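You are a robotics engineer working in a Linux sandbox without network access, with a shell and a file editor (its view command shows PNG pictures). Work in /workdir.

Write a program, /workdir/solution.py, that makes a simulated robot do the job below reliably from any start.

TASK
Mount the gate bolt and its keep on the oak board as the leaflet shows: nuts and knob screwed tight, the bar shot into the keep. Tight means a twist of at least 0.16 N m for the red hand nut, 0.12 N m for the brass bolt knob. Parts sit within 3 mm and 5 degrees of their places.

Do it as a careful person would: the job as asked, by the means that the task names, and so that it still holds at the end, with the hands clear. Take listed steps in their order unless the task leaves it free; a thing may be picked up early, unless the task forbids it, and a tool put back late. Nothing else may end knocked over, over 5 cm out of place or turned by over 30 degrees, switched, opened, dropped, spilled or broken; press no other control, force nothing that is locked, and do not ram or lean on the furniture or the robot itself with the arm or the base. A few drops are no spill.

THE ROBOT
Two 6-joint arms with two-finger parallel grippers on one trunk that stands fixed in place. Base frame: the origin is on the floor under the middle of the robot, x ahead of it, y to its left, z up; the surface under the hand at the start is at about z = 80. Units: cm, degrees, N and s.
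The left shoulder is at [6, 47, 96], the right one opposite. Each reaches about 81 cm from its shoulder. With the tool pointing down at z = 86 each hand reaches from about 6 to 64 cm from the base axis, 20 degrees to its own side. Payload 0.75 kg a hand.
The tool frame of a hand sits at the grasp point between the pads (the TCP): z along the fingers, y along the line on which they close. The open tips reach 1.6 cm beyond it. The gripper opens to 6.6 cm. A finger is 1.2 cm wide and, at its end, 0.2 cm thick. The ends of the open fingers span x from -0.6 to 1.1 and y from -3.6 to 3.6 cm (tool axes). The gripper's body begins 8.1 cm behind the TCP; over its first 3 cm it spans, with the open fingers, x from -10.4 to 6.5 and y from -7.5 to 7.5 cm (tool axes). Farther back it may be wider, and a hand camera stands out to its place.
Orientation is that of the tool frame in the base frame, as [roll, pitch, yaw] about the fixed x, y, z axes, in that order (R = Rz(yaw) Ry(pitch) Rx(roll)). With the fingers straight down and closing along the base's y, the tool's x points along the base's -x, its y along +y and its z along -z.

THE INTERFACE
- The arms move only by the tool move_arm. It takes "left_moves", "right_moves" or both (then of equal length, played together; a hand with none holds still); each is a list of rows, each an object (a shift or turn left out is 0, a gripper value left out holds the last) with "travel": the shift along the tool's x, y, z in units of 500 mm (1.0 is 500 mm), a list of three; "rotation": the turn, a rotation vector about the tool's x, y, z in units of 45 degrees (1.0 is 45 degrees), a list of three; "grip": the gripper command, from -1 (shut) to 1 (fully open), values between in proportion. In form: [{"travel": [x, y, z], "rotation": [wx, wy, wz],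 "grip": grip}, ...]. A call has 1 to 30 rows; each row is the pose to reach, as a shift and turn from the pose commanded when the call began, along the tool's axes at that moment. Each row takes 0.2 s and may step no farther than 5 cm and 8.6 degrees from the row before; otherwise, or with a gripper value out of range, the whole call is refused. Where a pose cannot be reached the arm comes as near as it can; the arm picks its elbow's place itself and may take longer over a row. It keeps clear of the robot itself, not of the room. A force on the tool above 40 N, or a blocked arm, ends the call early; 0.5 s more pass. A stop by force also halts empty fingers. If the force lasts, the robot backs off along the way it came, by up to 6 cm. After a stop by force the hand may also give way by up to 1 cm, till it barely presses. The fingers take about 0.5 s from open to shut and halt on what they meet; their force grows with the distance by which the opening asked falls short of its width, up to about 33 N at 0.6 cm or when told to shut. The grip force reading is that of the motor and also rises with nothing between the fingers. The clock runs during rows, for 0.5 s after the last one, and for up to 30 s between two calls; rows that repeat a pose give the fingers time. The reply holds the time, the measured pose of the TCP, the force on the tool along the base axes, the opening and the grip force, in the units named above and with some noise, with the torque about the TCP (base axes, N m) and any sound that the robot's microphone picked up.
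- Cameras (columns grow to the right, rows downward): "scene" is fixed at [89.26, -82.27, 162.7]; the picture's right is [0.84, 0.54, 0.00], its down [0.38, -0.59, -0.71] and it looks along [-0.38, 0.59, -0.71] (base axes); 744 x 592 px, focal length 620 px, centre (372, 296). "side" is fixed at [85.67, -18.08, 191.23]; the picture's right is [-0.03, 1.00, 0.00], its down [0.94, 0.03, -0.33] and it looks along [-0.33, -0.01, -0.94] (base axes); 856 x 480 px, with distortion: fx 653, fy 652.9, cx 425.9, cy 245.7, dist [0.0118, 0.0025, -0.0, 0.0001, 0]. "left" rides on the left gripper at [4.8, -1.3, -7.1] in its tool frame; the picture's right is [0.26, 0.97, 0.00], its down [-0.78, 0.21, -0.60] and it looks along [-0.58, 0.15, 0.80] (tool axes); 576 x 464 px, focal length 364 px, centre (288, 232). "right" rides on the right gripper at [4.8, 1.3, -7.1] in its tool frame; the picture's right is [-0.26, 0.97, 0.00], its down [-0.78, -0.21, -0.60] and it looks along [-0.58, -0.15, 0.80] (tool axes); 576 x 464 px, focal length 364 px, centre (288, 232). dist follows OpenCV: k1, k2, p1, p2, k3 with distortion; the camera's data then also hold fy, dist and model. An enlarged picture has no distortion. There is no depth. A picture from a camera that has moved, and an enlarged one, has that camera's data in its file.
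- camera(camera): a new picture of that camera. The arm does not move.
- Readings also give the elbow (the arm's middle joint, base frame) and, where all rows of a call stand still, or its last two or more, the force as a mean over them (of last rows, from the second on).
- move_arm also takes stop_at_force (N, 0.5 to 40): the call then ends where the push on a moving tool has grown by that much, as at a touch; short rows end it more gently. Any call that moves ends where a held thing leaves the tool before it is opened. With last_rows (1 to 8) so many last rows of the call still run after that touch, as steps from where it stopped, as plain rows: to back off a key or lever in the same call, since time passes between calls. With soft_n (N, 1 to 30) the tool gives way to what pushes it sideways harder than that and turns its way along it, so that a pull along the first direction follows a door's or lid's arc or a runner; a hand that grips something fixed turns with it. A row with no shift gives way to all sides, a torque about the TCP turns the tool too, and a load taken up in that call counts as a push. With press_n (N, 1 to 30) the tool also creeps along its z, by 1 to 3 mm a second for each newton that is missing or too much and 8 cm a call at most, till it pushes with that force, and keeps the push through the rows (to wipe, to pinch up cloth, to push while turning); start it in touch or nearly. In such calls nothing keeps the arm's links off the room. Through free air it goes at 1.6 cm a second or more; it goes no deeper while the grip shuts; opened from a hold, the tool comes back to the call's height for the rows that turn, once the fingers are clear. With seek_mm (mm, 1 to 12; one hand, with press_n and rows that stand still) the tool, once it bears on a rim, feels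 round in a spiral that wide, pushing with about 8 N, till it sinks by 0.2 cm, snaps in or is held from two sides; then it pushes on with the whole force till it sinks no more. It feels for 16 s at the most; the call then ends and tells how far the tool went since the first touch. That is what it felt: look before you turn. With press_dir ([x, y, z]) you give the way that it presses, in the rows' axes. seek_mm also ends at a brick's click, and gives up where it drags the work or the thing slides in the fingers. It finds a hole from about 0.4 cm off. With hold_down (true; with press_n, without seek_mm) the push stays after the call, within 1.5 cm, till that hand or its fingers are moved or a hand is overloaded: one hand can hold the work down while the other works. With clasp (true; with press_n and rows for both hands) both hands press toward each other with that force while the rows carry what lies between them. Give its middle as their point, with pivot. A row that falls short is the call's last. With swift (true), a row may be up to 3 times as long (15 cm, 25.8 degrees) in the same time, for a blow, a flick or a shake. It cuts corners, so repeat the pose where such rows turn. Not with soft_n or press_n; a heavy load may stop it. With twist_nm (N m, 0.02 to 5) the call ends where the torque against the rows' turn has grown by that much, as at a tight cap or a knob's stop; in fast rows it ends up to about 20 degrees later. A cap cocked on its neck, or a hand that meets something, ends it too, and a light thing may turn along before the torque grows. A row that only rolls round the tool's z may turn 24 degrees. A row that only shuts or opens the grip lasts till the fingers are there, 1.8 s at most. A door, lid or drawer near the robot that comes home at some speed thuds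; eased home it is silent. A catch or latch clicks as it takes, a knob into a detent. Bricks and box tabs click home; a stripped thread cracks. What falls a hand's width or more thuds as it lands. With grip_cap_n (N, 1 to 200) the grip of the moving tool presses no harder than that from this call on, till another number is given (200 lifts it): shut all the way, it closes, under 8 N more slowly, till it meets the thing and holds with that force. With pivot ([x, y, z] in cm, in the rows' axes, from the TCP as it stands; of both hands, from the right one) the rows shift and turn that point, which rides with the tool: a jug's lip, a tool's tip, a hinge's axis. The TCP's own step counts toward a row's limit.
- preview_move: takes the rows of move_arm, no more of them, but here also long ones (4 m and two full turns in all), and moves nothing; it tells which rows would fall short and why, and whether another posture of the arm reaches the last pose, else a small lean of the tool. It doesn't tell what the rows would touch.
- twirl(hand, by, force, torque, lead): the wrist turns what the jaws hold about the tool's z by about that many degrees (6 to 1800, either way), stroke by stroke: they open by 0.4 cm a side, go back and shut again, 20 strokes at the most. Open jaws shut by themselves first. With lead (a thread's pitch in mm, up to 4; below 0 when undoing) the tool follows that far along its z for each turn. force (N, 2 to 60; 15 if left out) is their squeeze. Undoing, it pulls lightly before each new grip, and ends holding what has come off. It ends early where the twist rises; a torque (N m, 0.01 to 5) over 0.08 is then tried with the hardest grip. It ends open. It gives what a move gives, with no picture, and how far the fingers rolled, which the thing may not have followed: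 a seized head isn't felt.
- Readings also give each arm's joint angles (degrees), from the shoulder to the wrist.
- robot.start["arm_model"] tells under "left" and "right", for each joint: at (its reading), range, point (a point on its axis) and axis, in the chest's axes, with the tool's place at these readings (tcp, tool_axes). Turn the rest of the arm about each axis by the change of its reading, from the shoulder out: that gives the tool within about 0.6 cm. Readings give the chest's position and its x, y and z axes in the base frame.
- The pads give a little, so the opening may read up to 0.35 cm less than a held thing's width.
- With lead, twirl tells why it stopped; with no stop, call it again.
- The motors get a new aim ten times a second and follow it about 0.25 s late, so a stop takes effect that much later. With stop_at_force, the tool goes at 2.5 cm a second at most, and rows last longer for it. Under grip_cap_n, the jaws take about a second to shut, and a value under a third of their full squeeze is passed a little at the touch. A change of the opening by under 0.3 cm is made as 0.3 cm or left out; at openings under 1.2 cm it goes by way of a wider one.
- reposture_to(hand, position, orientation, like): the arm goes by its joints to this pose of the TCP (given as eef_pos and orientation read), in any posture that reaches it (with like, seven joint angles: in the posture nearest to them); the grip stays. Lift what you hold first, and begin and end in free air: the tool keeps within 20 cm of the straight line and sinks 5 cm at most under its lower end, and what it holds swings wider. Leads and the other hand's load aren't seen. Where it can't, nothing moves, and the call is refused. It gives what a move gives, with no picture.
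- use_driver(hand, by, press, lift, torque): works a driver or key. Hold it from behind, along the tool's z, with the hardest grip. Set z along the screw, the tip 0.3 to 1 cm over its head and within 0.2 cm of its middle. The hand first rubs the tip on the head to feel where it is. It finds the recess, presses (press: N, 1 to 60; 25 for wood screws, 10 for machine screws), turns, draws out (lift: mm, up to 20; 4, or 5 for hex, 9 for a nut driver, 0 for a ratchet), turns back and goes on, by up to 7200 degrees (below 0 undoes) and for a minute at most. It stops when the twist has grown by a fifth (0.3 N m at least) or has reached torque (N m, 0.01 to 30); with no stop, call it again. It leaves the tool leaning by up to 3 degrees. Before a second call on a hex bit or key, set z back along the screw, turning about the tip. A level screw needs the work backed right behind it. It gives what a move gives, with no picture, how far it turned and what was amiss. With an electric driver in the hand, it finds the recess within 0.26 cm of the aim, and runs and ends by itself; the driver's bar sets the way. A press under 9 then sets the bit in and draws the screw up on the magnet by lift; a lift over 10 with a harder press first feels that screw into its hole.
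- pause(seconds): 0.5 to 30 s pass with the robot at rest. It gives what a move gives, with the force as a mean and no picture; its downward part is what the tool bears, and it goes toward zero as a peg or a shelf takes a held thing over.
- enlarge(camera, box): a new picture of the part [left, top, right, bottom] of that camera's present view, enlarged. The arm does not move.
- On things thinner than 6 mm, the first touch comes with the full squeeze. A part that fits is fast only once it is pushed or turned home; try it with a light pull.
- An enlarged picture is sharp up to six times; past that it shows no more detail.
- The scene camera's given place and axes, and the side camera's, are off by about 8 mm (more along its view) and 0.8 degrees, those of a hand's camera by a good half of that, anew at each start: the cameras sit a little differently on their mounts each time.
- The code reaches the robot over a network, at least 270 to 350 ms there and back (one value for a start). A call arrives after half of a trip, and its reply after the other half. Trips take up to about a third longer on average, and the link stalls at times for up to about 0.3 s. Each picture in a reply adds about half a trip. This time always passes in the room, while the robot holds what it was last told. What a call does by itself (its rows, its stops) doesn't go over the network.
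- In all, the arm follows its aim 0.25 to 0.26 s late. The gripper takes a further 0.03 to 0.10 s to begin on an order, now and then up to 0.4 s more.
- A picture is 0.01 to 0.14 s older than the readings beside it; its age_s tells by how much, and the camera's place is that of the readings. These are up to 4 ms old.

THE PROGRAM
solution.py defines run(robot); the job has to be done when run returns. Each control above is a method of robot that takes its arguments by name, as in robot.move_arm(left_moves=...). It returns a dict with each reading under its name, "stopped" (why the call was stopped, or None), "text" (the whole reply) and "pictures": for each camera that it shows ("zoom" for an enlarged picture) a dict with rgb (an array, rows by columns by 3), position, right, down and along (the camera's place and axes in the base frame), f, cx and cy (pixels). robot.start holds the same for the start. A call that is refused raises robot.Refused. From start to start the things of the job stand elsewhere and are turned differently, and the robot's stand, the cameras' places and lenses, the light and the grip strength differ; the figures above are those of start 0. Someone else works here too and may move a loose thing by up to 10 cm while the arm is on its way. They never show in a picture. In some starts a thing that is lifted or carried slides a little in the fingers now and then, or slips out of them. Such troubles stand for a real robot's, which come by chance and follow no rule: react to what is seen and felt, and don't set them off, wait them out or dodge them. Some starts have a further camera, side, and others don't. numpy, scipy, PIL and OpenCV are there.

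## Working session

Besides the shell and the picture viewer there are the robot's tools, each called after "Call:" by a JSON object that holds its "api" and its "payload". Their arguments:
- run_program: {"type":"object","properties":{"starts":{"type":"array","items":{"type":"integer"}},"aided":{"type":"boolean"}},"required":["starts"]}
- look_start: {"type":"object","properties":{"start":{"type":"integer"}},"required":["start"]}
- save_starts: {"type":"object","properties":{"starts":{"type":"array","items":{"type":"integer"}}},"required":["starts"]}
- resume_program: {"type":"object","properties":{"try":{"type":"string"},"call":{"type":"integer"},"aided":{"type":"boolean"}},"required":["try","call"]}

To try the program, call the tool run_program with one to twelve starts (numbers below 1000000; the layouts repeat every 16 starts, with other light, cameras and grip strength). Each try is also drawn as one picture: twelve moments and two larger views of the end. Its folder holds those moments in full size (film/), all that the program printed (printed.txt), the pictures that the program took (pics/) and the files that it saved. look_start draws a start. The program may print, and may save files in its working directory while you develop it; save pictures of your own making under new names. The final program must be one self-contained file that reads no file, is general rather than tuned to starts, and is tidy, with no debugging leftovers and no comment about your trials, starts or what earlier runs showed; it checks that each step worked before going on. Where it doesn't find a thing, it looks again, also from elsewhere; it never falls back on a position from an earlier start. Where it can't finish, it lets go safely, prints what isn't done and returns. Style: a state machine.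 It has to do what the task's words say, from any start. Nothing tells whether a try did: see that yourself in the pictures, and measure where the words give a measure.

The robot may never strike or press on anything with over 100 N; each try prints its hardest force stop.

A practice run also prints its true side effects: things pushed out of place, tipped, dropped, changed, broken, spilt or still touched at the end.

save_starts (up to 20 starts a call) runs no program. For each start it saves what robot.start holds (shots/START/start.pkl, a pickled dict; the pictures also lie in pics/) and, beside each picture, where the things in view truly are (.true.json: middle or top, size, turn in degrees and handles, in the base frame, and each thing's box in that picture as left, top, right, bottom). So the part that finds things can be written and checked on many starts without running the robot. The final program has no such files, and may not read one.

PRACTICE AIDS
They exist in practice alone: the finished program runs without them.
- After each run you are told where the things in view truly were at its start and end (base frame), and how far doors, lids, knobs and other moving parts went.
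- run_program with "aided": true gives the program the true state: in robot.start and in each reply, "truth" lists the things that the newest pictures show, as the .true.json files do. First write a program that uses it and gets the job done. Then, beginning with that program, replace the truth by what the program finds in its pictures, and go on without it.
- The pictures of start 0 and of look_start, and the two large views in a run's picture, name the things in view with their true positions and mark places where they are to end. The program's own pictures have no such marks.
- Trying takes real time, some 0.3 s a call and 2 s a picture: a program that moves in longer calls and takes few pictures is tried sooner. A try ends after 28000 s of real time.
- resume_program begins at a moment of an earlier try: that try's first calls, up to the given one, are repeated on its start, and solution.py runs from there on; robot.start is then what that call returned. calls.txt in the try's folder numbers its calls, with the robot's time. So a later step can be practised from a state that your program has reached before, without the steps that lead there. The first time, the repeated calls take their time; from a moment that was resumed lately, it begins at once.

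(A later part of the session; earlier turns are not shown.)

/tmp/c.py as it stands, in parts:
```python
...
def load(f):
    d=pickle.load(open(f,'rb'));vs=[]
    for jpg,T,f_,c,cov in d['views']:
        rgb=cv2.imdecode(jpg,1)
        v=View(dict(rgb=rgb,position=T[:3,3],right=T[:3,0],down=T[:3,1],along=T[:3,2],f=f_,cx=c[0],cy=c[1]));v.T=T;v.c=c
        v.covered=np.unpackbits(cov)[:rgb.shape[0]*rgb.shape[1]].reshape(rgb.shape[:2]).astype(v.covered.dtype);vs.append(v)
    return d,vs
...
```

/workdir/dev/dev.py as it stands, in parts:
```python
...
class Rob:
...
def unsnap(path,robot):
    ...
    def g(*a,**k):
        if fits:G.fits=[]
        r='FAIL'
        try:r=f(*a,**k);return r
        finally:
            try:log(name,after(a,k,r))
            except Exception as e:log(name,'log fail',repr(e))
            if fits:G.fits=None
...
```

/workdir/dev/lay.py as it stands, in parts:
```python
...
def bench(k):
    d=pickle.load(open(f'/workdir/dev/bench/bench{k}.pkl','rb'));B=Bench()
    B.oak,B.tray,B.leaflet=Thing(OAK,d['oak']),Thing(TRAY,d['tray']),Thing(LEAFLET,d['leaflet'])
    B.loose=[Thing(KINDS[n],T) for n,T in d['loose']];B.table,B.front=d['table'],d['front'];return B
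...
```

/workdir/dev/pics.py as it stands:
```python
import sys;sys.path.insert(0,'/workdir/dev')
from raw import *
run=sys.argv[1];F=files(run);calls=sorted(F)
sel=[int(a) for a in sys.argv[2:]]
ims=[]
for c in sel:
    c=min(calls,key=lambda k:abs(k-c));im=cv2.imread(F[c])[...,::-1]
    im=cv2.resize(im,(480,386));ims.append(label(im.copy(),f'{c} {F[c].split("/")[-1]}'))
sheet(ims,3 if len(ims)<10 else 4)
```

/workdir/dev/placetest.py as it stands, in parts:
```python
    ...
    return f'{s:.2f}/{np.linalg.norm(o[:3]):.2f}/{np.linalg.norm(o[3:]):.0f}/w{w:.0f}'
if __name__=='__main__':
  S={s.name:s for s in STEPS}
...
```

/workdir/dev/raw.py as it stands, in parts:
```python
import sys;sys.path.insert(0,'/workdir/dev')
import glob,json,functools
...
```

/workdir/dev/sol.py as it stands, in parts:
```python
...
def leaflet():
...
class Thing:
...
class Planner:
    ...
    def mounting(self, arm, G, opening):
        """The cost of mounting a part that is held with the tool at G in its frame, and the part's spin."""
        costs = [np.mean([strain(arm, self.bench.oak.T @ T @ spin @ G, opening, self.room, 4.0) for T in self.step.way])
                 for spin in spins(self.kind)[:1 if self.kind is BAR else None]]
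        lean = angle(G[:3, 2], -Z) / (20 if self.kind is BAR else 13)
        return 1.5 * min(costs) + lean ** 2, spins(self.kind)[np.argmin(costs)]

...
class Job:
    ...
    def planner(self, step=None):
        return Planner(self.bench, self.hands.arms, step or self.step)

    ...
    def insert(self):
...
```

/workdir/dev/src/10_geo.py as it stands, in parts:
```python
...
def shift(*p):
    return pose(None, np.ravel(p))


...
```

Call:
{"api": "run_program", "payload": {"starts": [108,83]}}

```text
start 108: the program ran to its end; ended at 388 s after 202 calls; force stops 0; side effects: none; picture: runs/045_start108/film.png
truly, at the start (base frame, cm): bolt plate middle [54.4, 22.5, 81.5], turned -76.0 degrees; bolt keep middle [34.7, -4.7, 81.0], turned -179.0 degrees; square steel bar middle [53.7, 3.3, 80.6], turned 92.0 degrees; red hand nut middle [40.8, 22.4, 82.3], turned -77.0 degrees; red hand nut middle [31.7, 30.5, 81.4], turned 176.0 degrees; red hand nut middle [39.3, 27.1, 82.3], turned 121.0 degrees; brass bolt knob middle [31.5, 17.7, 81.2], turned -169.0 degrees; oak sample board middle [45.0, -10.0, 82.4], turned -90.0 degrees; gate bolt parts board middle [42.0, 20.5, 80.9], turned -90.0 degrees; twenty-two millimetre spanner middle [58.8, 1.1, 80.4], turned -88.0 degrees; twenty-four millimetre spanner middle [59.6, -26.5, 80.5], turned 91.0 degrees; small padlock shackle middle [74.6, -8.2, 85.2], slid to 0.8 (shut 0.0, open 0.8); small padlock middle [74.6, -8.2, 81.6], turned 145.0 degrees; gate bolt leaflet middle [42.1, -44.0, 93.3], turned -94.0 degrees
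truly, at the end (base frame, cm): bolt plate middle [45.6, -6.4, 84.6], turned 87.0 degrees; bolt keep middle [45.6, -15.1, 84.6], turned -91.0 degrees; square steel bar middle [53.7, 3.3, 80.6], turned 92.0 degrees; red hand nut middle [34.2, -12.5, 81.0], turned -177.0 degrees; red hand nut middle [31.7, 30.5, 81.4], turned 176.0 degrees; red hand nut middle [39.3, 27.1, 82.3], turned 121.0 degrees; brass bolt knob middle [31.5, 17.7, 81.2], turned -169.0 degrees; oak sample board middle [45.6, -8.4, 82.4], turned -91.0 degrees; gate bolt parts board middle [42.0, 20.5, 80.9], turned -90.0 degrees; twenty-two millimetre spanner middle [58.8, 1.1, 80.4], turned -88.0 degrees; twenty-four millimetre spanner middle [59.6, -26.5, 80.5], turned 91.0 degrees; small padlock shackle middle [74.6, -8.2, 85.2], slid to 0.8 (shut 0.0, open 0.8); small padlock middle [74.6, -8.2, 81.6], turned 145.0 degrees; gate bolt leaflet middle [42.1, -44.0, 93.3], turned -94.0 degrees; blue padlock shackle middle [67.5, 27.5, 80.6], slid to 0.95 (shut 0.0, open 0.9)
truly, parts that move: small padlock shackle slides from 0 (shut) to 8 (open) mm: 8 at the start, 8 to 8 on the way, 8 at the end; big padlock shackle slides from 0 (shut) to 11 (open) mm: 10.5 at the start, 10.5 to 10.5 on the way, 10.5 at the end; blue padlock shackle slides from 0 (shut) to 9 (open) mm: 9.5 at the start, 9.5 to 9.5 on the way, 9.5 at the end
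[131] nut 1, plan: the nut is out of reach
[202] nut 1, pick: the nut is not where it was
end 388s todo 5 cpu 73 rss 308

start 83: the program ran to its end; ended at 504 s after 258 calls; force stops 0; side effects: gb nut0 is still touched; picture: runs/045_start83/film.png
truly, at the start (base frame, cm): bolt plate middle [45.1, 22.9, 81.9], turned -162.0 degrees; bolt keep middle [46.7, -11.3, 81.6], turned 84.0 degrees; square steel bar middle [32.0, 12.5, 82.3], turned -90.0 degrees; red hand nut middle [42.0, 3.0, 82.3], turned -90.0 degrees; red hand nut middle [60.4, -14.6, 81.4], turned 97.0 degrees; red hand nut middle [27.5, 23.9, 81.4], turned -14.0 degrees; brass bolt knob middle [47.5, 7.1, 81.2], turned -119.0 degrees; oak sample board middle [40.0, -25.0, 82.4], turned -90.0 degrees; gate bolt parts board middle [37.0, 5.5, 80.9], turned -90.0 degrees; twenty-two millimetre spanner middle [53.8, -13.9, 80.4], turned -88.0 degrees; blue padlock shackle middle [62.5, 12.5, 80.6], slid to 0.95 (shut 0.0, open 0.9); blue padlock middle [66.3, 14.2, 80.9], turned -65.0 degrees; blue padlock key middle [68.2, 15.1, 80.9], turned -65.0 degrees; small padlock shackle middle [69.6, -23.2, 85.2], slid to 0.8 (shut 0.0, open 0.8); twenty-four millimetre spanner middle [54.6, -41.5, 80.5], turned 91.0 degrees; small padlock middle [69.6, -23.2, 81.6], turned 145.0 degrees
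truly, at the end (base frame, cm): bolt plate middle [40.4, -22.4, 84.6], turned 90.0 degrees; bolt keep middle [40.4, -31.2, 84.6], turned -90.0 degrees; square steel bar middle [32.0, 12.5, 82.3], turned -90.0 degrees; red hand nut middle [36.4, -5.1, 85.2], turned -75.0 degrees; red hand nut middle [60.4, -14.6, 81.4], turned 97.0 degrees; red hand nut middle [27.5, 23.9, 81.4], turned -14.0 degrees; brass bolt knob middle [47.5, 7.1, 81.2], turned -119.0 degrees; gate bolt parts board middle [37.0, 5.5, 80.9], turned -90.0 degrees; oak sample board middle [40.4, -24.5, 82.4], turned -90.0 degrees; twenty-two millimetre spanner middle [53.8, -13.9, 80.4], turned -88.0 degrees; blue padlock shackle middle [62.5, 12.5, 80.6], slid to 0.95 (shut 0.0, open 0.9); blue padlock middle [66.3, 14.2, 80.9], turned -65.0 degrees; small padlock shackle middle [69.6, -23.2, 85.2], slid to 0.8 (shut 0.0, open 0.8); small padlock middle [69.6, -23.2, 81.6], turned 145.0 degrees; blue padlock key middle [68.2, 15.1, 80.9], turned -65.0 degrees; twenty-four millimetre spanner middle [54.6, -41.5, 80.5], turned 91.0 degrees
truly, parts that move: blue padlock shackle slides from 0 (shut) to 9 (open) mm: 9.5 at the start, 9.5 to 9.5 on the way, 9.5 at the end; small padlock shackle slides from 0 (shut) to 8 (open) mm: 8 at the start, 8 to 8 on the way, 8 at the end; vice jaw slides from 0 (shut) to 80 (open) mm: -0 at the start, -0 to -0 on the way, -0 at the end; vice screw bar turns from 0 (shut) to 200 (open) degrees: -0 at the start, -0 to -0 on the way, -0 at the end; green padlock shackle slides from 0 (shut) to 8 (open) mm: 8 at the start, 8 to 8 on the way, 8 at the end; big padlock shackle slides from 0 (shut) to 11 (open) mm: 10.5 at the start, 10.5 to 10.5 on the way, 10.5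 at the end
[99] bolt plate, check: the oak board is not where it was
end 504s todo 5 cpu 75 rss 313
```

```bash
cd /workdir; grep -v "^\[.*travel\|settle" runs/045_start108/trace.txt | cut -c1-220 | sed -n 1,200p | grep -n "survey\|fetch\|PRINT\|=====\|  nut\|  knob\|  bar\|  keep\|  bolt\|measure" | cut -c1-200
```

```text
1:[0 0s] ===== CALIBRATE bolt plate cpu 0
2:[48 72s] measure_joints [192, 322] [array([ 0.51,  0.35, -0.05, -3.67, -0.09, -1.26]), array([-1.55,  0.21, -0.34,  4.01, -0.47, -0.59])]
3:[48 72s] survey missed [] oak [ 45.69 -10.44  83.5 ] z[-0.01 -0.    1.  ] yaw-90.2 
4:      bolt plate [55.3  22.36 80.3 ] z[ 0.1 -0.   1. ] yaw103.3 
5:      keep [35.34 -5.08 79.83] z[ 0.   -0.01  1.  ] yaw0.9 
6:      nut [41.81 22.46 80.24] z[0. 0. 1.] yaw-0.0 
7:      nut [32.55 30.6  79.86] z[0. 0. 1.] yaw0.0 
8:      nut [40.25 27.15 80.5 ] z[0. 0. 1.] yaw-0.0 
9:      bar [54.48  2.74 80.65] z[-0.   -0.01  1.  ] yaw91.8 
10:      knob [31.36 19.47 81.06] z[ 0.28 -0.96  0.1 ] yaw-73.8
11:[48 72s] ===== PLAN bolt plate cpu 26
12:[48 72s] fetch left mount cost 10.7 thing [55.3  22.36 80.3 ] z[ 0.1 -0.   1. ] yaw103.3 spot [39.   6.  80.9]
13:[48 72s] ===== PICK bolt plate cpu 29
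18:[59 117s] ===== RELAY bolt plate cpu 29
20:[65 130s] ===== PLAN bolt plate cpu 29
21:[65 130s] fetch right mount cost 5.3 thing [39.1   5.89 80.92] z[-0.01  0.    1.  ] yaw-156.4 spot None
22:[65 130s] ===== PICK bolt plate cpu 32
27:[81 160s] ===== SEAT bolt plate cpu 32
36:[101 191s] ===== CHECK bolt plate cpu 33
41:[103 191s] PRINT bolt plate: done
42:[103 191s] ===== PLAN bolt plate cpu 34
43:[103 191s] fetch right mount cost 1.6 thing [35.34 -5.08 79.83] z[ 0.   -0.01  1.  ] yaw0.9 spot None
44:[103 191s] ===== PICK keep cpu 34
49:[114 210s] ===== SEAT keep cpu 35
58:[129 232s] ===== CHECK keep cpu 36
63:[131 232s] PRINT keep: done
64:[131 232s] ===== PLAN keep cpu 38
65:[131 232s] fetch None
66:[131 232s] PRINT nut 1, plan: the nut is out of reach
67:[131 232s] ===== RECOVER nut 1 cpu 38
68:[135 240s] ===== SURVEY nut 1 cpu 39
69:[176 310s] measure_joints [57, 368] [array([ 0.93,  0.47,  0.56, -4.12, -0.49, -0.76]), array([-1.41,  1.08, -0.99,  4.29, -0.28, -0.42])]
70:[176 310s] survey missed [] oak [46.08 -8.94 83.36] z[ 0.   -0.01  1.  ] yaw-90.9 
71:      nut [41.49 21.93 80.5 ] z[0. 0. 1.] yaw-0.0 
72:      nut [32.45 30.1  79.69] z[0. 0. 1.] yaw-0.0 
73:      nut [40.01 26.67 80.46] z[0. 0. 1.] yaw-0.0 
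74:      bar [54.15  2.6  80.53] z[-0.   -0.04  1.  ] yaw93.0 
75:      knob [31.75 19.6  80.73] z[ 0.18 -0.98  0.07] yaw-79.7
76:[176 310s] ===== PLAN nut 1 cpu 65
77:[176 310s] fetch left carry cost 16.6 thing [41.49 21.93 80.5 ] z[0. 0. 1.] yaw-0.0 spot [35. -2. 80.]
78:[176 310s] ===== PICK nut 1 cpu 70
83:[188 358s] ===== RELAY nut 1 cpu 71
85:[196 373s] ===== PLAN nut 1 cpu 71
86:[196 373s] fetch right mount cost 10.0 thing [35.03 -2.03 79.39] z[0. 0. 1.] yaw-60.0 spot None
87:[196 373s] ===== PICK nut 1 cpu 73
90:[202 388s] PRINT nut 1, pick: the nut is not where it was
```

```bash
cd /workdir; sed -n 76,95p runs/045_start108/trace.txt | cut -c1-220; grep -n "^\[18[89]\|^\[19\|^\[20" runs/045_start108/trace.txt | cut -c1-220; awk '$1>=186' runs/045_start108/moves.txt; python dev/pics.py 045_start108 188 190 199 201 202 ; python - <<'E'
import json,glob
seen={}
for f in sorted(glob.glob('/workdir/shots/*/pics/*scene*.true.json')):
    s=int(f.split('/')[3])
    try:
        d=json.load(open(f));d=d if isinstance(d,list) else d.get('things',d)
        for t in d:
            if 'oak' in t['name']:seen.setdefault(s%16,(t.get('middle'),t.get('turn')))
    except Exception as e:print(f,e);break
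for k in sorted(seen):print(k,seen[k])
E
```

```text
[112 208s] close_in miss [-0.02  0.05  0.15 -0.07  0.02 -0.21] w1.92
[112 208s] grasp share 0.77 d[-0.02  0.   -0.02] [0.01 1.13 0.01] w1.92
[114 210s] sight_held share 0.81 d[-0.03 -0.02  0.05] [-0.07 -1.84 -0.07] w1.92 nominal [ 0.22 -0.02  2.55]
[114 210s] ===== SEAT keep cpu 35
[115 215s] travel right to [ 42.1  -12.36  88.92] lean 12 miss [ 0.06 -0.03 -0.19] q [ 47.  40.  63.  -8.  86. -41.]
[117 215s] sight_oak share 0.58 d[-0.08  0.01 -0.01] [ 0.33 -0.18 -0.46] [46.17 -8.86 83.44] z[-0.  0.  1.] yaw-91.1
[117 215s] sight_marks 0.57 [-0.  0.] 0.01 | 0.68 [-0.   -0.01] 0.31
[119 219s] sight_held share 0.79 d[0.01 0.   0.06] [ 0.03 -1.87  0.1 ] w1.92 nominal [ 0.23 -0.02  2.49]
[121 219s] sight_marks 0.45 [ 0.05 -0.04] 0.05 | 0.00 [-0.  0.] 0.00
[122 222s] settle 0.030 miss [-0.01 -0.03  0.02 -0.12 -0.26  0.02]
[125 226s] sight_held share 0.72 d[-0.02  0.02 -0.03] [0.43 1.99 0.2 ] w1.92 nominal [0.23 0.01 2.52]
[125 226s] lower 0.97 part-goal [-0.07  0.02  0.23 -2.22  0.92  0.32] entry 1.2
[127 228s] sight_held share 0.75 d[ 0. -0. -0.] [-0.23 -0.46 -0.01] w1.92 nominal [0.23 0.   2.52]
[127 228s] is_down True [ 0.01  0.1   0.04  0.27 -0.13  0.1 ]
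[129 232s] ===== CHECK keep cpu 36
[131 232s] sight_oak share 0.55 d[-0.04  0.05 -0.06] [-0.45  0.01 -0.32] [46.12 -8.88 83.37] z[0. 0. 1.] yaw-90.9
[131 232s] sight_marks 0.55 [-0.  0.] -0.04 | 0.64 [0.01 0.  ] 0.33
[131 232s] refit keep share 0.77 d[-0.04  0.05  0.05] [ 0.04 -0.19 -0.12] [6.66 0.05 0.05] z[-0. -0.  1.] yaw-0.1
[131 232s] is_in_place True
[131 232s] PRINT keep: done
9:[19 31s] travel right to [ 42. -22. 110.] lean 8 miss [ 0.03  0.02 -0.11] q [37. 12. 67. -4. 94. 36.]
137:[188 358s] sight_held share 0.86 d[ 0.03  0.02 -0.07] [ 0.05 -0.76  0.  ] w2.23 nominal [0.59 0.02 3.41]
138:[188 358s] ===== RELAY nut 1 cpu 71
139:[189 362s] travel left to [35.01 -2.04 86.46] lean 9 miss [-0.17 -0.08  0.28] q [59. 43. 62. -0. 66. -1.]
140:[190 362s] sight_held share 0.82 d[-0.02  0.02 -0.01] [-0.14  1.14 -0.  ] w2.23 nominal [0.62 0.02 3.41]
141:[196 373s] ===== PLAN nut 1 cpu 71
142:[196 373s] fetch right mount cost 10.0 thing [35.03 -2.03 79.39] z[0. 0. 1.] yaw-60.0 spot None
143:[196 373s] ===== PICK nut 1 cpu 73
144:[197 379s] travel left to [ 15.  30. 113.] lean 0 miss [ 0.4  -0.36 -0.25] q [ 63. -32. 105.  -0. 105.  63.]
145:[198 384s] travel right to [35.34 -2.14 89.09] lean 0 miss [ 0.52 -0.22  1.04] q [58. 42. 60. -0. 79. 77.]
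146:[199 384s] identify nut share 0.86 d[-0.31  0.29  0.17] [ 2.1  -0.05 -0.  ]
147:[202 388s] grasp share 0.10 d[ 0.72  0.15 -0.83] [0.72 0.   0.  ] w4.01
148:[202 388s] PRINT nut 1, pick: the nut is not where it was
186 355.8 l rows1 p[41.09, 21.98, 84.37] F[2.1, -3.0, 3.6] M[0.0, 0.09, 0.04] w2.23 f31.1
187 358.0 l rows7 p[41.15, 22.19, 87.26] F[0.4, -0.1, -6.4] M[-0.19, -0.1, -0.02] w2.23 f31.0
189 362.3 l rows15 p[34.98, -1.67, 86.73] F[-2.9, 5.0, 2.5] M[0.22, 0.02, 0.0] w2.23 f30.8
191 364.6 l rows5 p[34.92, -1.72, 84.65] F[0.6, -1.5, 3.7] M[0.15, 0.16, 0.03] w2.23 f31.2
192 366.6 l rows6 p[34.74, -1.81, 83.78] F[2.4, -4.2, 2.4] M[0.13, 0.13, 0.01] w2.23 f31.1
193 368.4 l rows5 p[34.75, -1.76, 83.56] F[-1.0, 2.1, 2.7] M[0.04, 0.06, 0.02] w2.23 f31.5
194 370.2 l rows5 p[34.74, -1.8, 83.41] F[-2.4, 3.0, 7.9] M[0.2, 0.21, 0.05] w2.23 f30.8
195 371.4 l rows1 p[34.81, -1.78, 83.3] F[0.4, -2.0, 3.3] M[0.2, 0.02, 0.01] w3.65 f0.0
196 373.4 l rows6 p[34.53, -1.01, 87.08] F[6.0, -10.2, -3.0] M[-0.16, -0.13, -0.06] w3.65 f0.0
197 379.3 l rows18 p[15.22, 31.35, 113.15] F[2.0, -4.6, 4.9] M[-0.23, 0.01, -0.09] w3.65 f0.0
198 383.5 r rows17 p[34.45, -1.49, 88.82] F[-6.8, -10.2, 0.0] M[-0.21, 0.05, 0.08] w6.6 f0.1
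200 385.8 r rows1 p[34.54, -1.4, 88.83] F[-8.0, -11.1, -1.3] M[0.21, -0.13, 0.01] w4.01 f0.1
201 387.6 r rows5 p[34.98, -1.26, 85.97] F[0.5, 1.1, 2.9] M[-0.2, 0.11, 0.01] w4.01 f0.1
0 (None, None)
1 (None, None)
2 (None, None)
3 (None, None)
4 (None, None)
5 (None, None)
6 (None, None)
7 (None, None)
8 (None, None)
9 (None, None)
10 (None, None)
11 (None, None)
12 (None, None)
13 (None, None)
14 (None, None)
15 (None, None)
```

View /tmp/a.png

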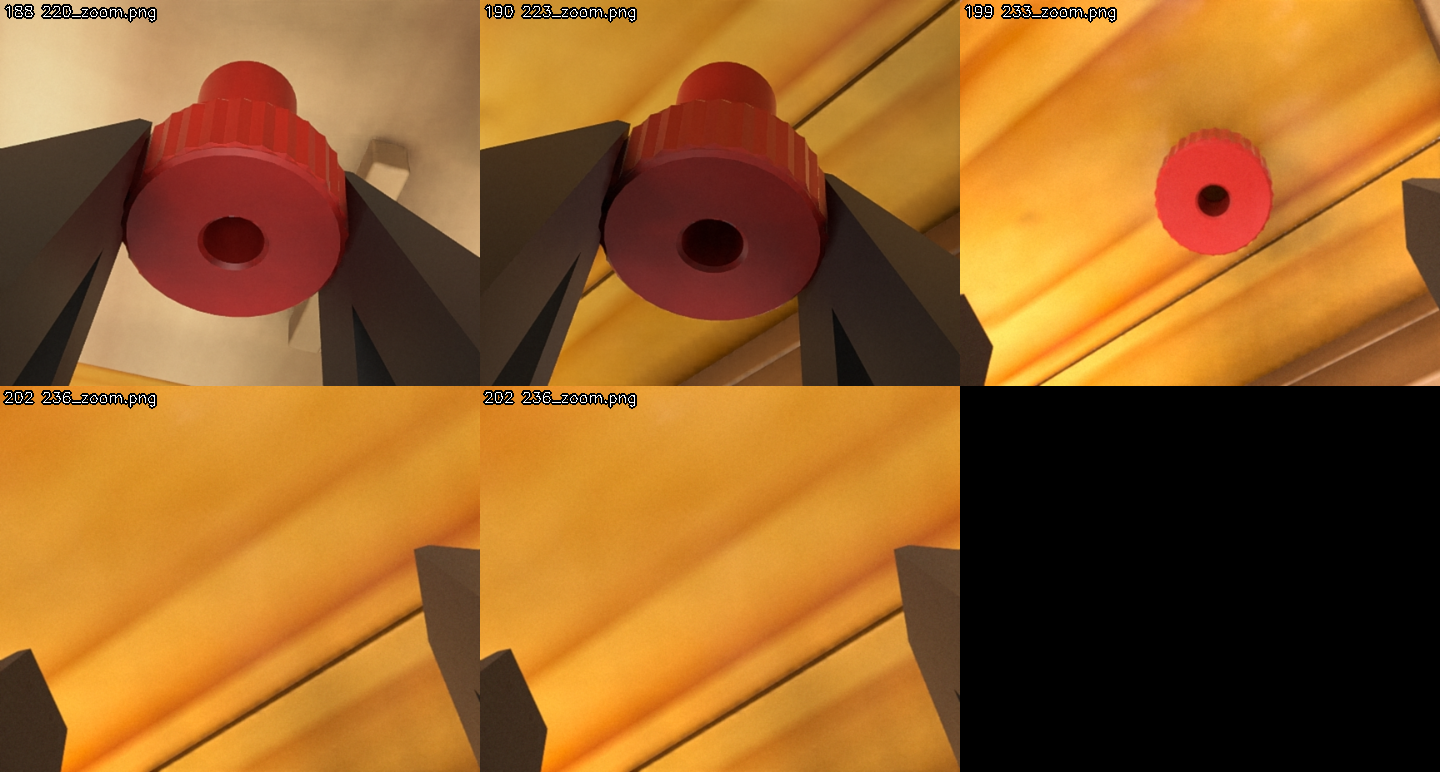

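```bash
cd /workdir; cat > dev/homes.py <<'E'
import sys;sys.path.insert(0,'/workdir/dev')
from raw import *
def jobs():
    out={}
    for run in sorted(glob.glob('/workdir/runs/0[34]*_*'),reverse=True):
        s=int(run.split('start')[1])
        if s%16 in out or not os.path.exists(run+'/snap'):continue
        ns=sorted(int(f.split('/')[-1].split('.')[0]) for f in glob.glob(run+'/snap/*'))
        if not ns or ns[0]>60:continue
        try:j=unsnap(f'{run}/snap/{ns[0]}.pkl.gz',None)
        except Exception as e:continue
        if j.bench.oak:j.bench.__dict__.setdefault('refuted',[]);out[s%16]=(run.split('/')[-1],j)
    return dict(sorted(out.items()))
def costs(j):
    B=j.bench;r=j.hands.arms[0];out=[]
    for k in (2,3,4,6):
        st=STEPS[k];B.mounted={s.name:Thing(s.kind,s.place) for s in STEPS[:k]}
        P=j.planner(st);g=GRIPS[st.kind][0]
        out.append(min(((P.mounting(a,g.T,g.opening)[0],np.subtract(*P.arc(a,SCREWING[st.kind])),a.side[0]) for a in j.hands.arms)))
    B.mounted={}
    return out
if __name__=='__main__':
  for L,(run,j) in jobs().items():
    B=j.bench;was=B.oak.T;B.loose=[]
    print(L,run,was[:2,3],'leaflet',B.leaflet.T[:2,3],'tray',B.tray.T[:2,3],'front',B.front)
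    for d in ((0,0),(0,1.5),(0,2.5),(-1.5,0),(-2.5,0),(-1.8,1.8)):
        B.oak.T=shift(*d,0)@was;t=time.time()
        print('   ',d,' '.join(f'{c:5.1f}/{a:3d}{s}' for c,a,s in costs(j)),f'{time.time()-t:.1f}s')
E
python dev/homes.py
```

```text
0 038_start48 [ 40.6  -14.61] leaflet [ 38.67 -52.28] tray [37.54 18.06] front 24.0
    (0, 0)   0.0/330r   0.0/330r   0.0/255r   0.3/335r 0.2s
    (0, 1.5)   0.2/330r   0.0/330r   0.0/265r   0.3/330r 0.2s
    (0, 2.5)   0.5/330r   0.0/335r   0.0/330r   0.3/330r 0.2s
    (-1.5, 0)   0.0/330r   0.0/330r   0.0/250r   0.3/330r 0.2s
    (-2.5, 0)   0.0/330r   0.0/335r   0.0/245r   0.3/330r 0.2s
    (-1.8, 1.8)   0.0/330r   0.0/335r   0.0/265r   0.3/330r 0.2s
1 042_start81 [ 34.98 -25.51] leaflet [ 32.36 -63.94] tray [32.09  5.26] front 19.0
    (0, 0)   0.0/330r   0.0/330r   0.0/250r   0.3/335r 0.2s
    (0, 1.5)   0.0/330r   0.0/335r   0.0/270r   0.3/330r 0.1s
    (0, 2.5)   0.0/330r   0.0/330r   0.0/335r   0.3/330r 0.2s
    (-1.5, 0)   0.0/330r   0.0/330r   0.0/245r   0.3/330r 0.2s
    (-2.5, 0)   0.0/330r   0.0/335r   0.0/245r   0.3/330r 0.2s
    (-1.8, 1.8)   0.0/335r   0.0/330r   0.0/330r   0.3/330r 0.1s
2 042_start82 [ 44.65 -10.12] leaflet [ 43.96 -47.36] tray [42.71 19.57] front 28.5
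    (0, 0)   5.3/330r   0.5/330r   0.0/250r   0.3/330r 0.2s
    (0, 1.5)   7.4/330r   1.2/335r   0.0/260r   0.6/330r 0.1s
    (0, 2.5)   9.6/330r   1.9/335r   0.0/270r   1.0/330r 0.1s
    (-1.5, 0)   3.6/330r   0.1/335r   0.0/245r   0.3/330r 0.1s
    (-2.5, 0)   2.7/330r   0.0/335r   0.0/240r   0.3/330r 0.2s
    (-1.8, 1.8)   5.4/335r   0.5/330r   0.0/265r   0.3/330r 0.2s
3 045_start83 [ 39.26 -24.74] leaflet [ 39.73 -60.96] tray [36.94  5.3 ] front 23.5
    (0, 0)   0.0/330r   0.0/330r   0.0/175r   0.3/335r 0.2s
    (0, 1.5)   0.0/330r   0.0/330r   0.0/230r   0.3/330r 0.2s
    (0, 2.5)   0.0/330r   0.0/335r   0.0/245r   0.3/330r 0.2s
    (-1.5, 0)   0.0/330r   0.0/330r   0.0/215r   0.3/330r 0.2s
    (-2.5, 0)   0.0/330r   0.0/335r   0.0/215r   0.3/330r 0.1s
    (-1.8, 1.8)   0.0/335r   0.0/330r   0.0/235r   0.3/330r 0.2s
4 042_start84 [ 45.17 -30.3 ] leaflet [ 44.65 -68.34] tray [42.23  0.35] front 29.5
    (0, 0)   0.0/330r   0.0/330r   0.0/235r   0.3/335r 0.2s
    (0, 1.5)   0.0/335r   0.0/335r   0.0/250r   0.3/330r 0.2s
    (0, 2.5)   0.0/330r   0.0/330r   0.0/330r   0.3/330r 0.2s
    (-1.5, 0)   0.0/330r   0.0/330r   0.0/230r   0.3/330r 0.1s
    (-2.5, 0)   0.0/335r   0.0/335r   0.0/225r   0.3/330r 0.1s
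    (-1.8, 1.8)   0.0/330r   0.0/330r   0.0/330r   0.3/330r 0.1s
5 042_start69 [ 40.32 -30.76] leaflet [ 36.91 -69.68] tray [37.44  0.03] front 24.0
    (0, 0)   0.0/330r   0.0/330r   0.0/255r   0.3/330r 0.1s
    (0, 1.5)   0.0/330r   0.0/330r   0.0/330r   0.3/330r 0.2s
    (0, 2.5)   0.0/330r   0.0/335r   0.0/330r   0.3/330r 0.2s
    (-1.5, 0)   0.0/330r   0.0/330r   0.0/245r   0.3/335r 0.2s
    (-2.5, 0)   0.0/330r   0.0/330r   0.0/245r   0.3/335r 0.2s
    (-1.8, 1.8)   0.0/335r   0.0/335r   0.0/330r   0.3/330r 0.2s
6 039_start70 [ 46.08 -14.27] leaflet [ 45.39 -55.66] tray [41.77 15.08] front 29.5
    (0, 0)   2.6/330r   0.0/330r   0.0/330r   0.3/330r 0.2s
    (0, 1.5)   3.9/330r   0.1/330r   0.0/330r   0.3/330r 0.2s
    (0, 2.5)   5.0/330r   0.4/335r   0.0/330r   0.3/330r 0.2s
    (-1.5, 0)   1.4/330r   0.0/330r   0.0/330r   0.3/330r 0.2s
    (-2.5, 0)   0.8/330r   0.0/335r   0.0/330r   0.3/330r 0.2s
    (-1.8, 1.8)   2.4/335r   0.0/330r   0.0/330r   0.3/330r 0.2s
7 042_start71 [35.38 -9.73] leaflet [ 34.09 -49.19] tray [32.29 20.98] front 19.5
    (0, 0)   0.0/330r   0.0/330r   0.0/280r   0.3/330r 0.2s
    (0, 1.5)   0.3/335r   0.0/330r   0.0/330r   0.3/335r 0.2s
    (0, 2.5)   0.7/330r   0.0/330r   0.0/330r   0.3/335r 0.2s
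    (-1.5, 0)   0.0/335r   0.0/330r   0.0/330r   0.3/335r 0.2s
    (-2.5, 0)   0.0/330r   0.0/330r   0.0/330r   0.3/330r 0.2s
    (-1.8, 1.8)   0.1/330r   0.0/330r   0.0/330r   0.3/330r 0.1s
8 042_start88 [ 50.08 -25.55] leaflet [ 48.44 -64.34] tray [47.61  5.93] front 34.0
    (0, 0)   0.2/330r   0.0/330r   0.0/240r   0.3/330r 0.2s
    (0, 1.5)   0.6/330r   0.0/330r   0.0/330r   0.3/335r 0.2s
    (0, 2.5)   0.9/330r   0.0/330r   0.0/335r   0.3/330r 0.2s
    (-1.5, 0)   0.0/330r   0.0/330r   0.0/240r   0.3/335r 0.2s
    (-2.5, 0)   0.0/330r   0.0/330r   0.0/235r   0.3/335r 0.2s
    (-1.8, 1.8)   0.1/330r   0.0/330r   0.0/335r   0.3/330r 0.2s
9 042_start89 [ 35.47 -14.64] leaflet [ 34.47 -55.4 ] tray [32.21 16.21] front 19.5
    (0, 0)   0.0/335r   0.0/330r   0.0/335r   0.3/335r 0.2s
    (0, 1.5)   0.0/330r   0.0/330r   0.0/330r   0.3/330r 0.2s
    (0, 2.5)   0.0/330r   0.0/330r   0.0/330r   0.3/330r 0.2s
    (-1.5, 0)   0.0/330r   0.0/330r   0.0/330r   0.3/330r 0.2s
    (-2.5, 0)   0.0/330r   0.0/335r   0.0/330r   0.3/330r 0.2s
    (-1.8, 1.8)   0.0/330r   0.0/335r   0.0/330r   0.3/330r 0.2s
10 039_start74 [ 35.27 -14.88] leaflet [ 33.06 -52.2 ] tray [32.09 15.66] front 19.5
    (0, 0)   0.0/335r   0.0/330r   0.0/260r   0.3/335r 0.2s
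    (0, 1.5)   0.0/330r   0.0/330r   0.0/270r   0.3/330r 0.2s
    (0, 2.5)   0.0/330r   0.0/335r   0.0/285r   0.3/330r 0.2s
    (-1.5, 0)   0.0/330r   0.0/330r   0.0/255r   0.3/330r 0.2s
    (-2.5, 0)   0.0/330r   0.0/335r   0.0/250r   0.3/330r 0.2s
    (-1.8, 1.8)   0.0/330r   0.0/330r   0.0/270r   0.3/330r 0.2s
11 042_start75 [ 41.35 -20.16] leaflet [ 38.93 -63.35] tray [38.25 10.55] front 24.5
    (0, 0)   0.0/330r   0.0/330r   0.0/330r   0.3/335r 0.2s
    (0, 1.5)   0.0/330r   0.0/330r   0.0/335r   0.3/330r 0.2s
    (0, 2.5)   0.0/330r   0.0/335r   0.0/330r   0.3/330r 0.2s
    (-1.5, 0)   0.0/330r   0.0/330r   0.0/335r   0.3/330r 0.2s
    (-2.5, 0)   0.0/330r   0.0/330r   0.0/335r   0.3/330r 0.1s
    (-1.8, 1.8)   0.0/330r   0.0/335r   0.0/330r   0.3/330r 0.1s
12 045_start108 [ 45.69 -10.44] leaflet [ 42.56 -44.46] tray [42.8  20.35] front 29.5
    (0, 0)   6.2/330r   0.7/330r   0.6/ 35r   0.4/335r 0.1s
    (0, 1.5)   8.4/330r   1.6/330r   0.0/130r   0.8/330r 0.1s
    (0, 2.5)   inf/  5l   2.3/335r   0.0/255r   1.3/330r 0.1s
    (-1.5, 0)   4.3/330r   0.2/330r   0.3/ 35r   0.3/330r 0.2s
    (-2.5, 0)   3.2/330r   0.0/335r   0.0/ 40r   0.3/330r 0.2s
    (-1.8, 1.8)   6.2/330r   0.8/335r   0.0/145r   0.4/330r 0.2s
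13 039_start77 [ 44.97 -25.14] leaflet [ 44.89 -68.36] tray [44.09  7.27] front 29.0
    (0, 0)   0.0/330r   0.0/330r   0.0/335r   0.3/330r 0.2s
    (0, 1.5)   0.0/335r   0.0/330r   0.0/330r   0.3/330r 0.2s
    (0, 2.5)   0.0/330r   0.0/330r   0.0/330r   0.3/335r 0.2s
    (-1.5, 0)   0.0/335r   0.0/335r   0.0/335r   0.3/330r 0.2s
    (-2.5, 0)   0.0/335r   0.0/330r   0.0/330r   0.3/330r 0.2s
    (-1.8, 1.8)   0.0/330r   0.0/330r   0.0/330r   0.3/335r 0.2s
14 039_start78 [ 44.83 -29.96] leaflet [ 44.56 -67.67] tray [40.76  4.31] front 28.5
    (0, 0)   0.0/330r   0.0/330r   0.0/230r   0.3/330r 0.2s
    (0, 1.5)   0.0/335r   0.0/335r   0.0/245r   0.3/330r 0.2s
    (0, 2.5)   0.0/330r   0.0/330r   0.0/330r   0.3/330r 0.2s
    (-1.5, 0)   0.0/330r   0.0/330r   0.0/225r   0.3/330r 0.2s
    (-2.5, 0)   0.0/335r   0.0/335r   0.0/220r   0.3/330r 0.2s
    (-1.8, 1.8)   0.0/330r   0.0/330r   0.0/245r   0.3/330r 0.2s
15 042_start79 [ 40.66 -15.19] leaflet [ 38.27 -57.41] tray [35.94 15.61] front 24.0
    (0, 0)   0.0/330r   0.0/330r   0.0/335r   0.3/335r 0.2s
    (0, 1.5)   0.1/330r   0.0/330r   0.0/330r   0.3/330r 0.2s
    (0, 2.5)   0.3/330r   0.0/335r   0.0/330r   0.3/330r 0.2s
    (-1.5, 0)   0.0/330r   0.0/330r   0.0/330r   0.3/330r 0.2s
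    (-2.5, 0)   0.0/330r   0.0/335r   0.0/330r   0.3/330r 0.1s
    (-1.8, 1.8)   0.0/330r   0.0/330r   0.0/330r   0.3/330r 0.2s
```

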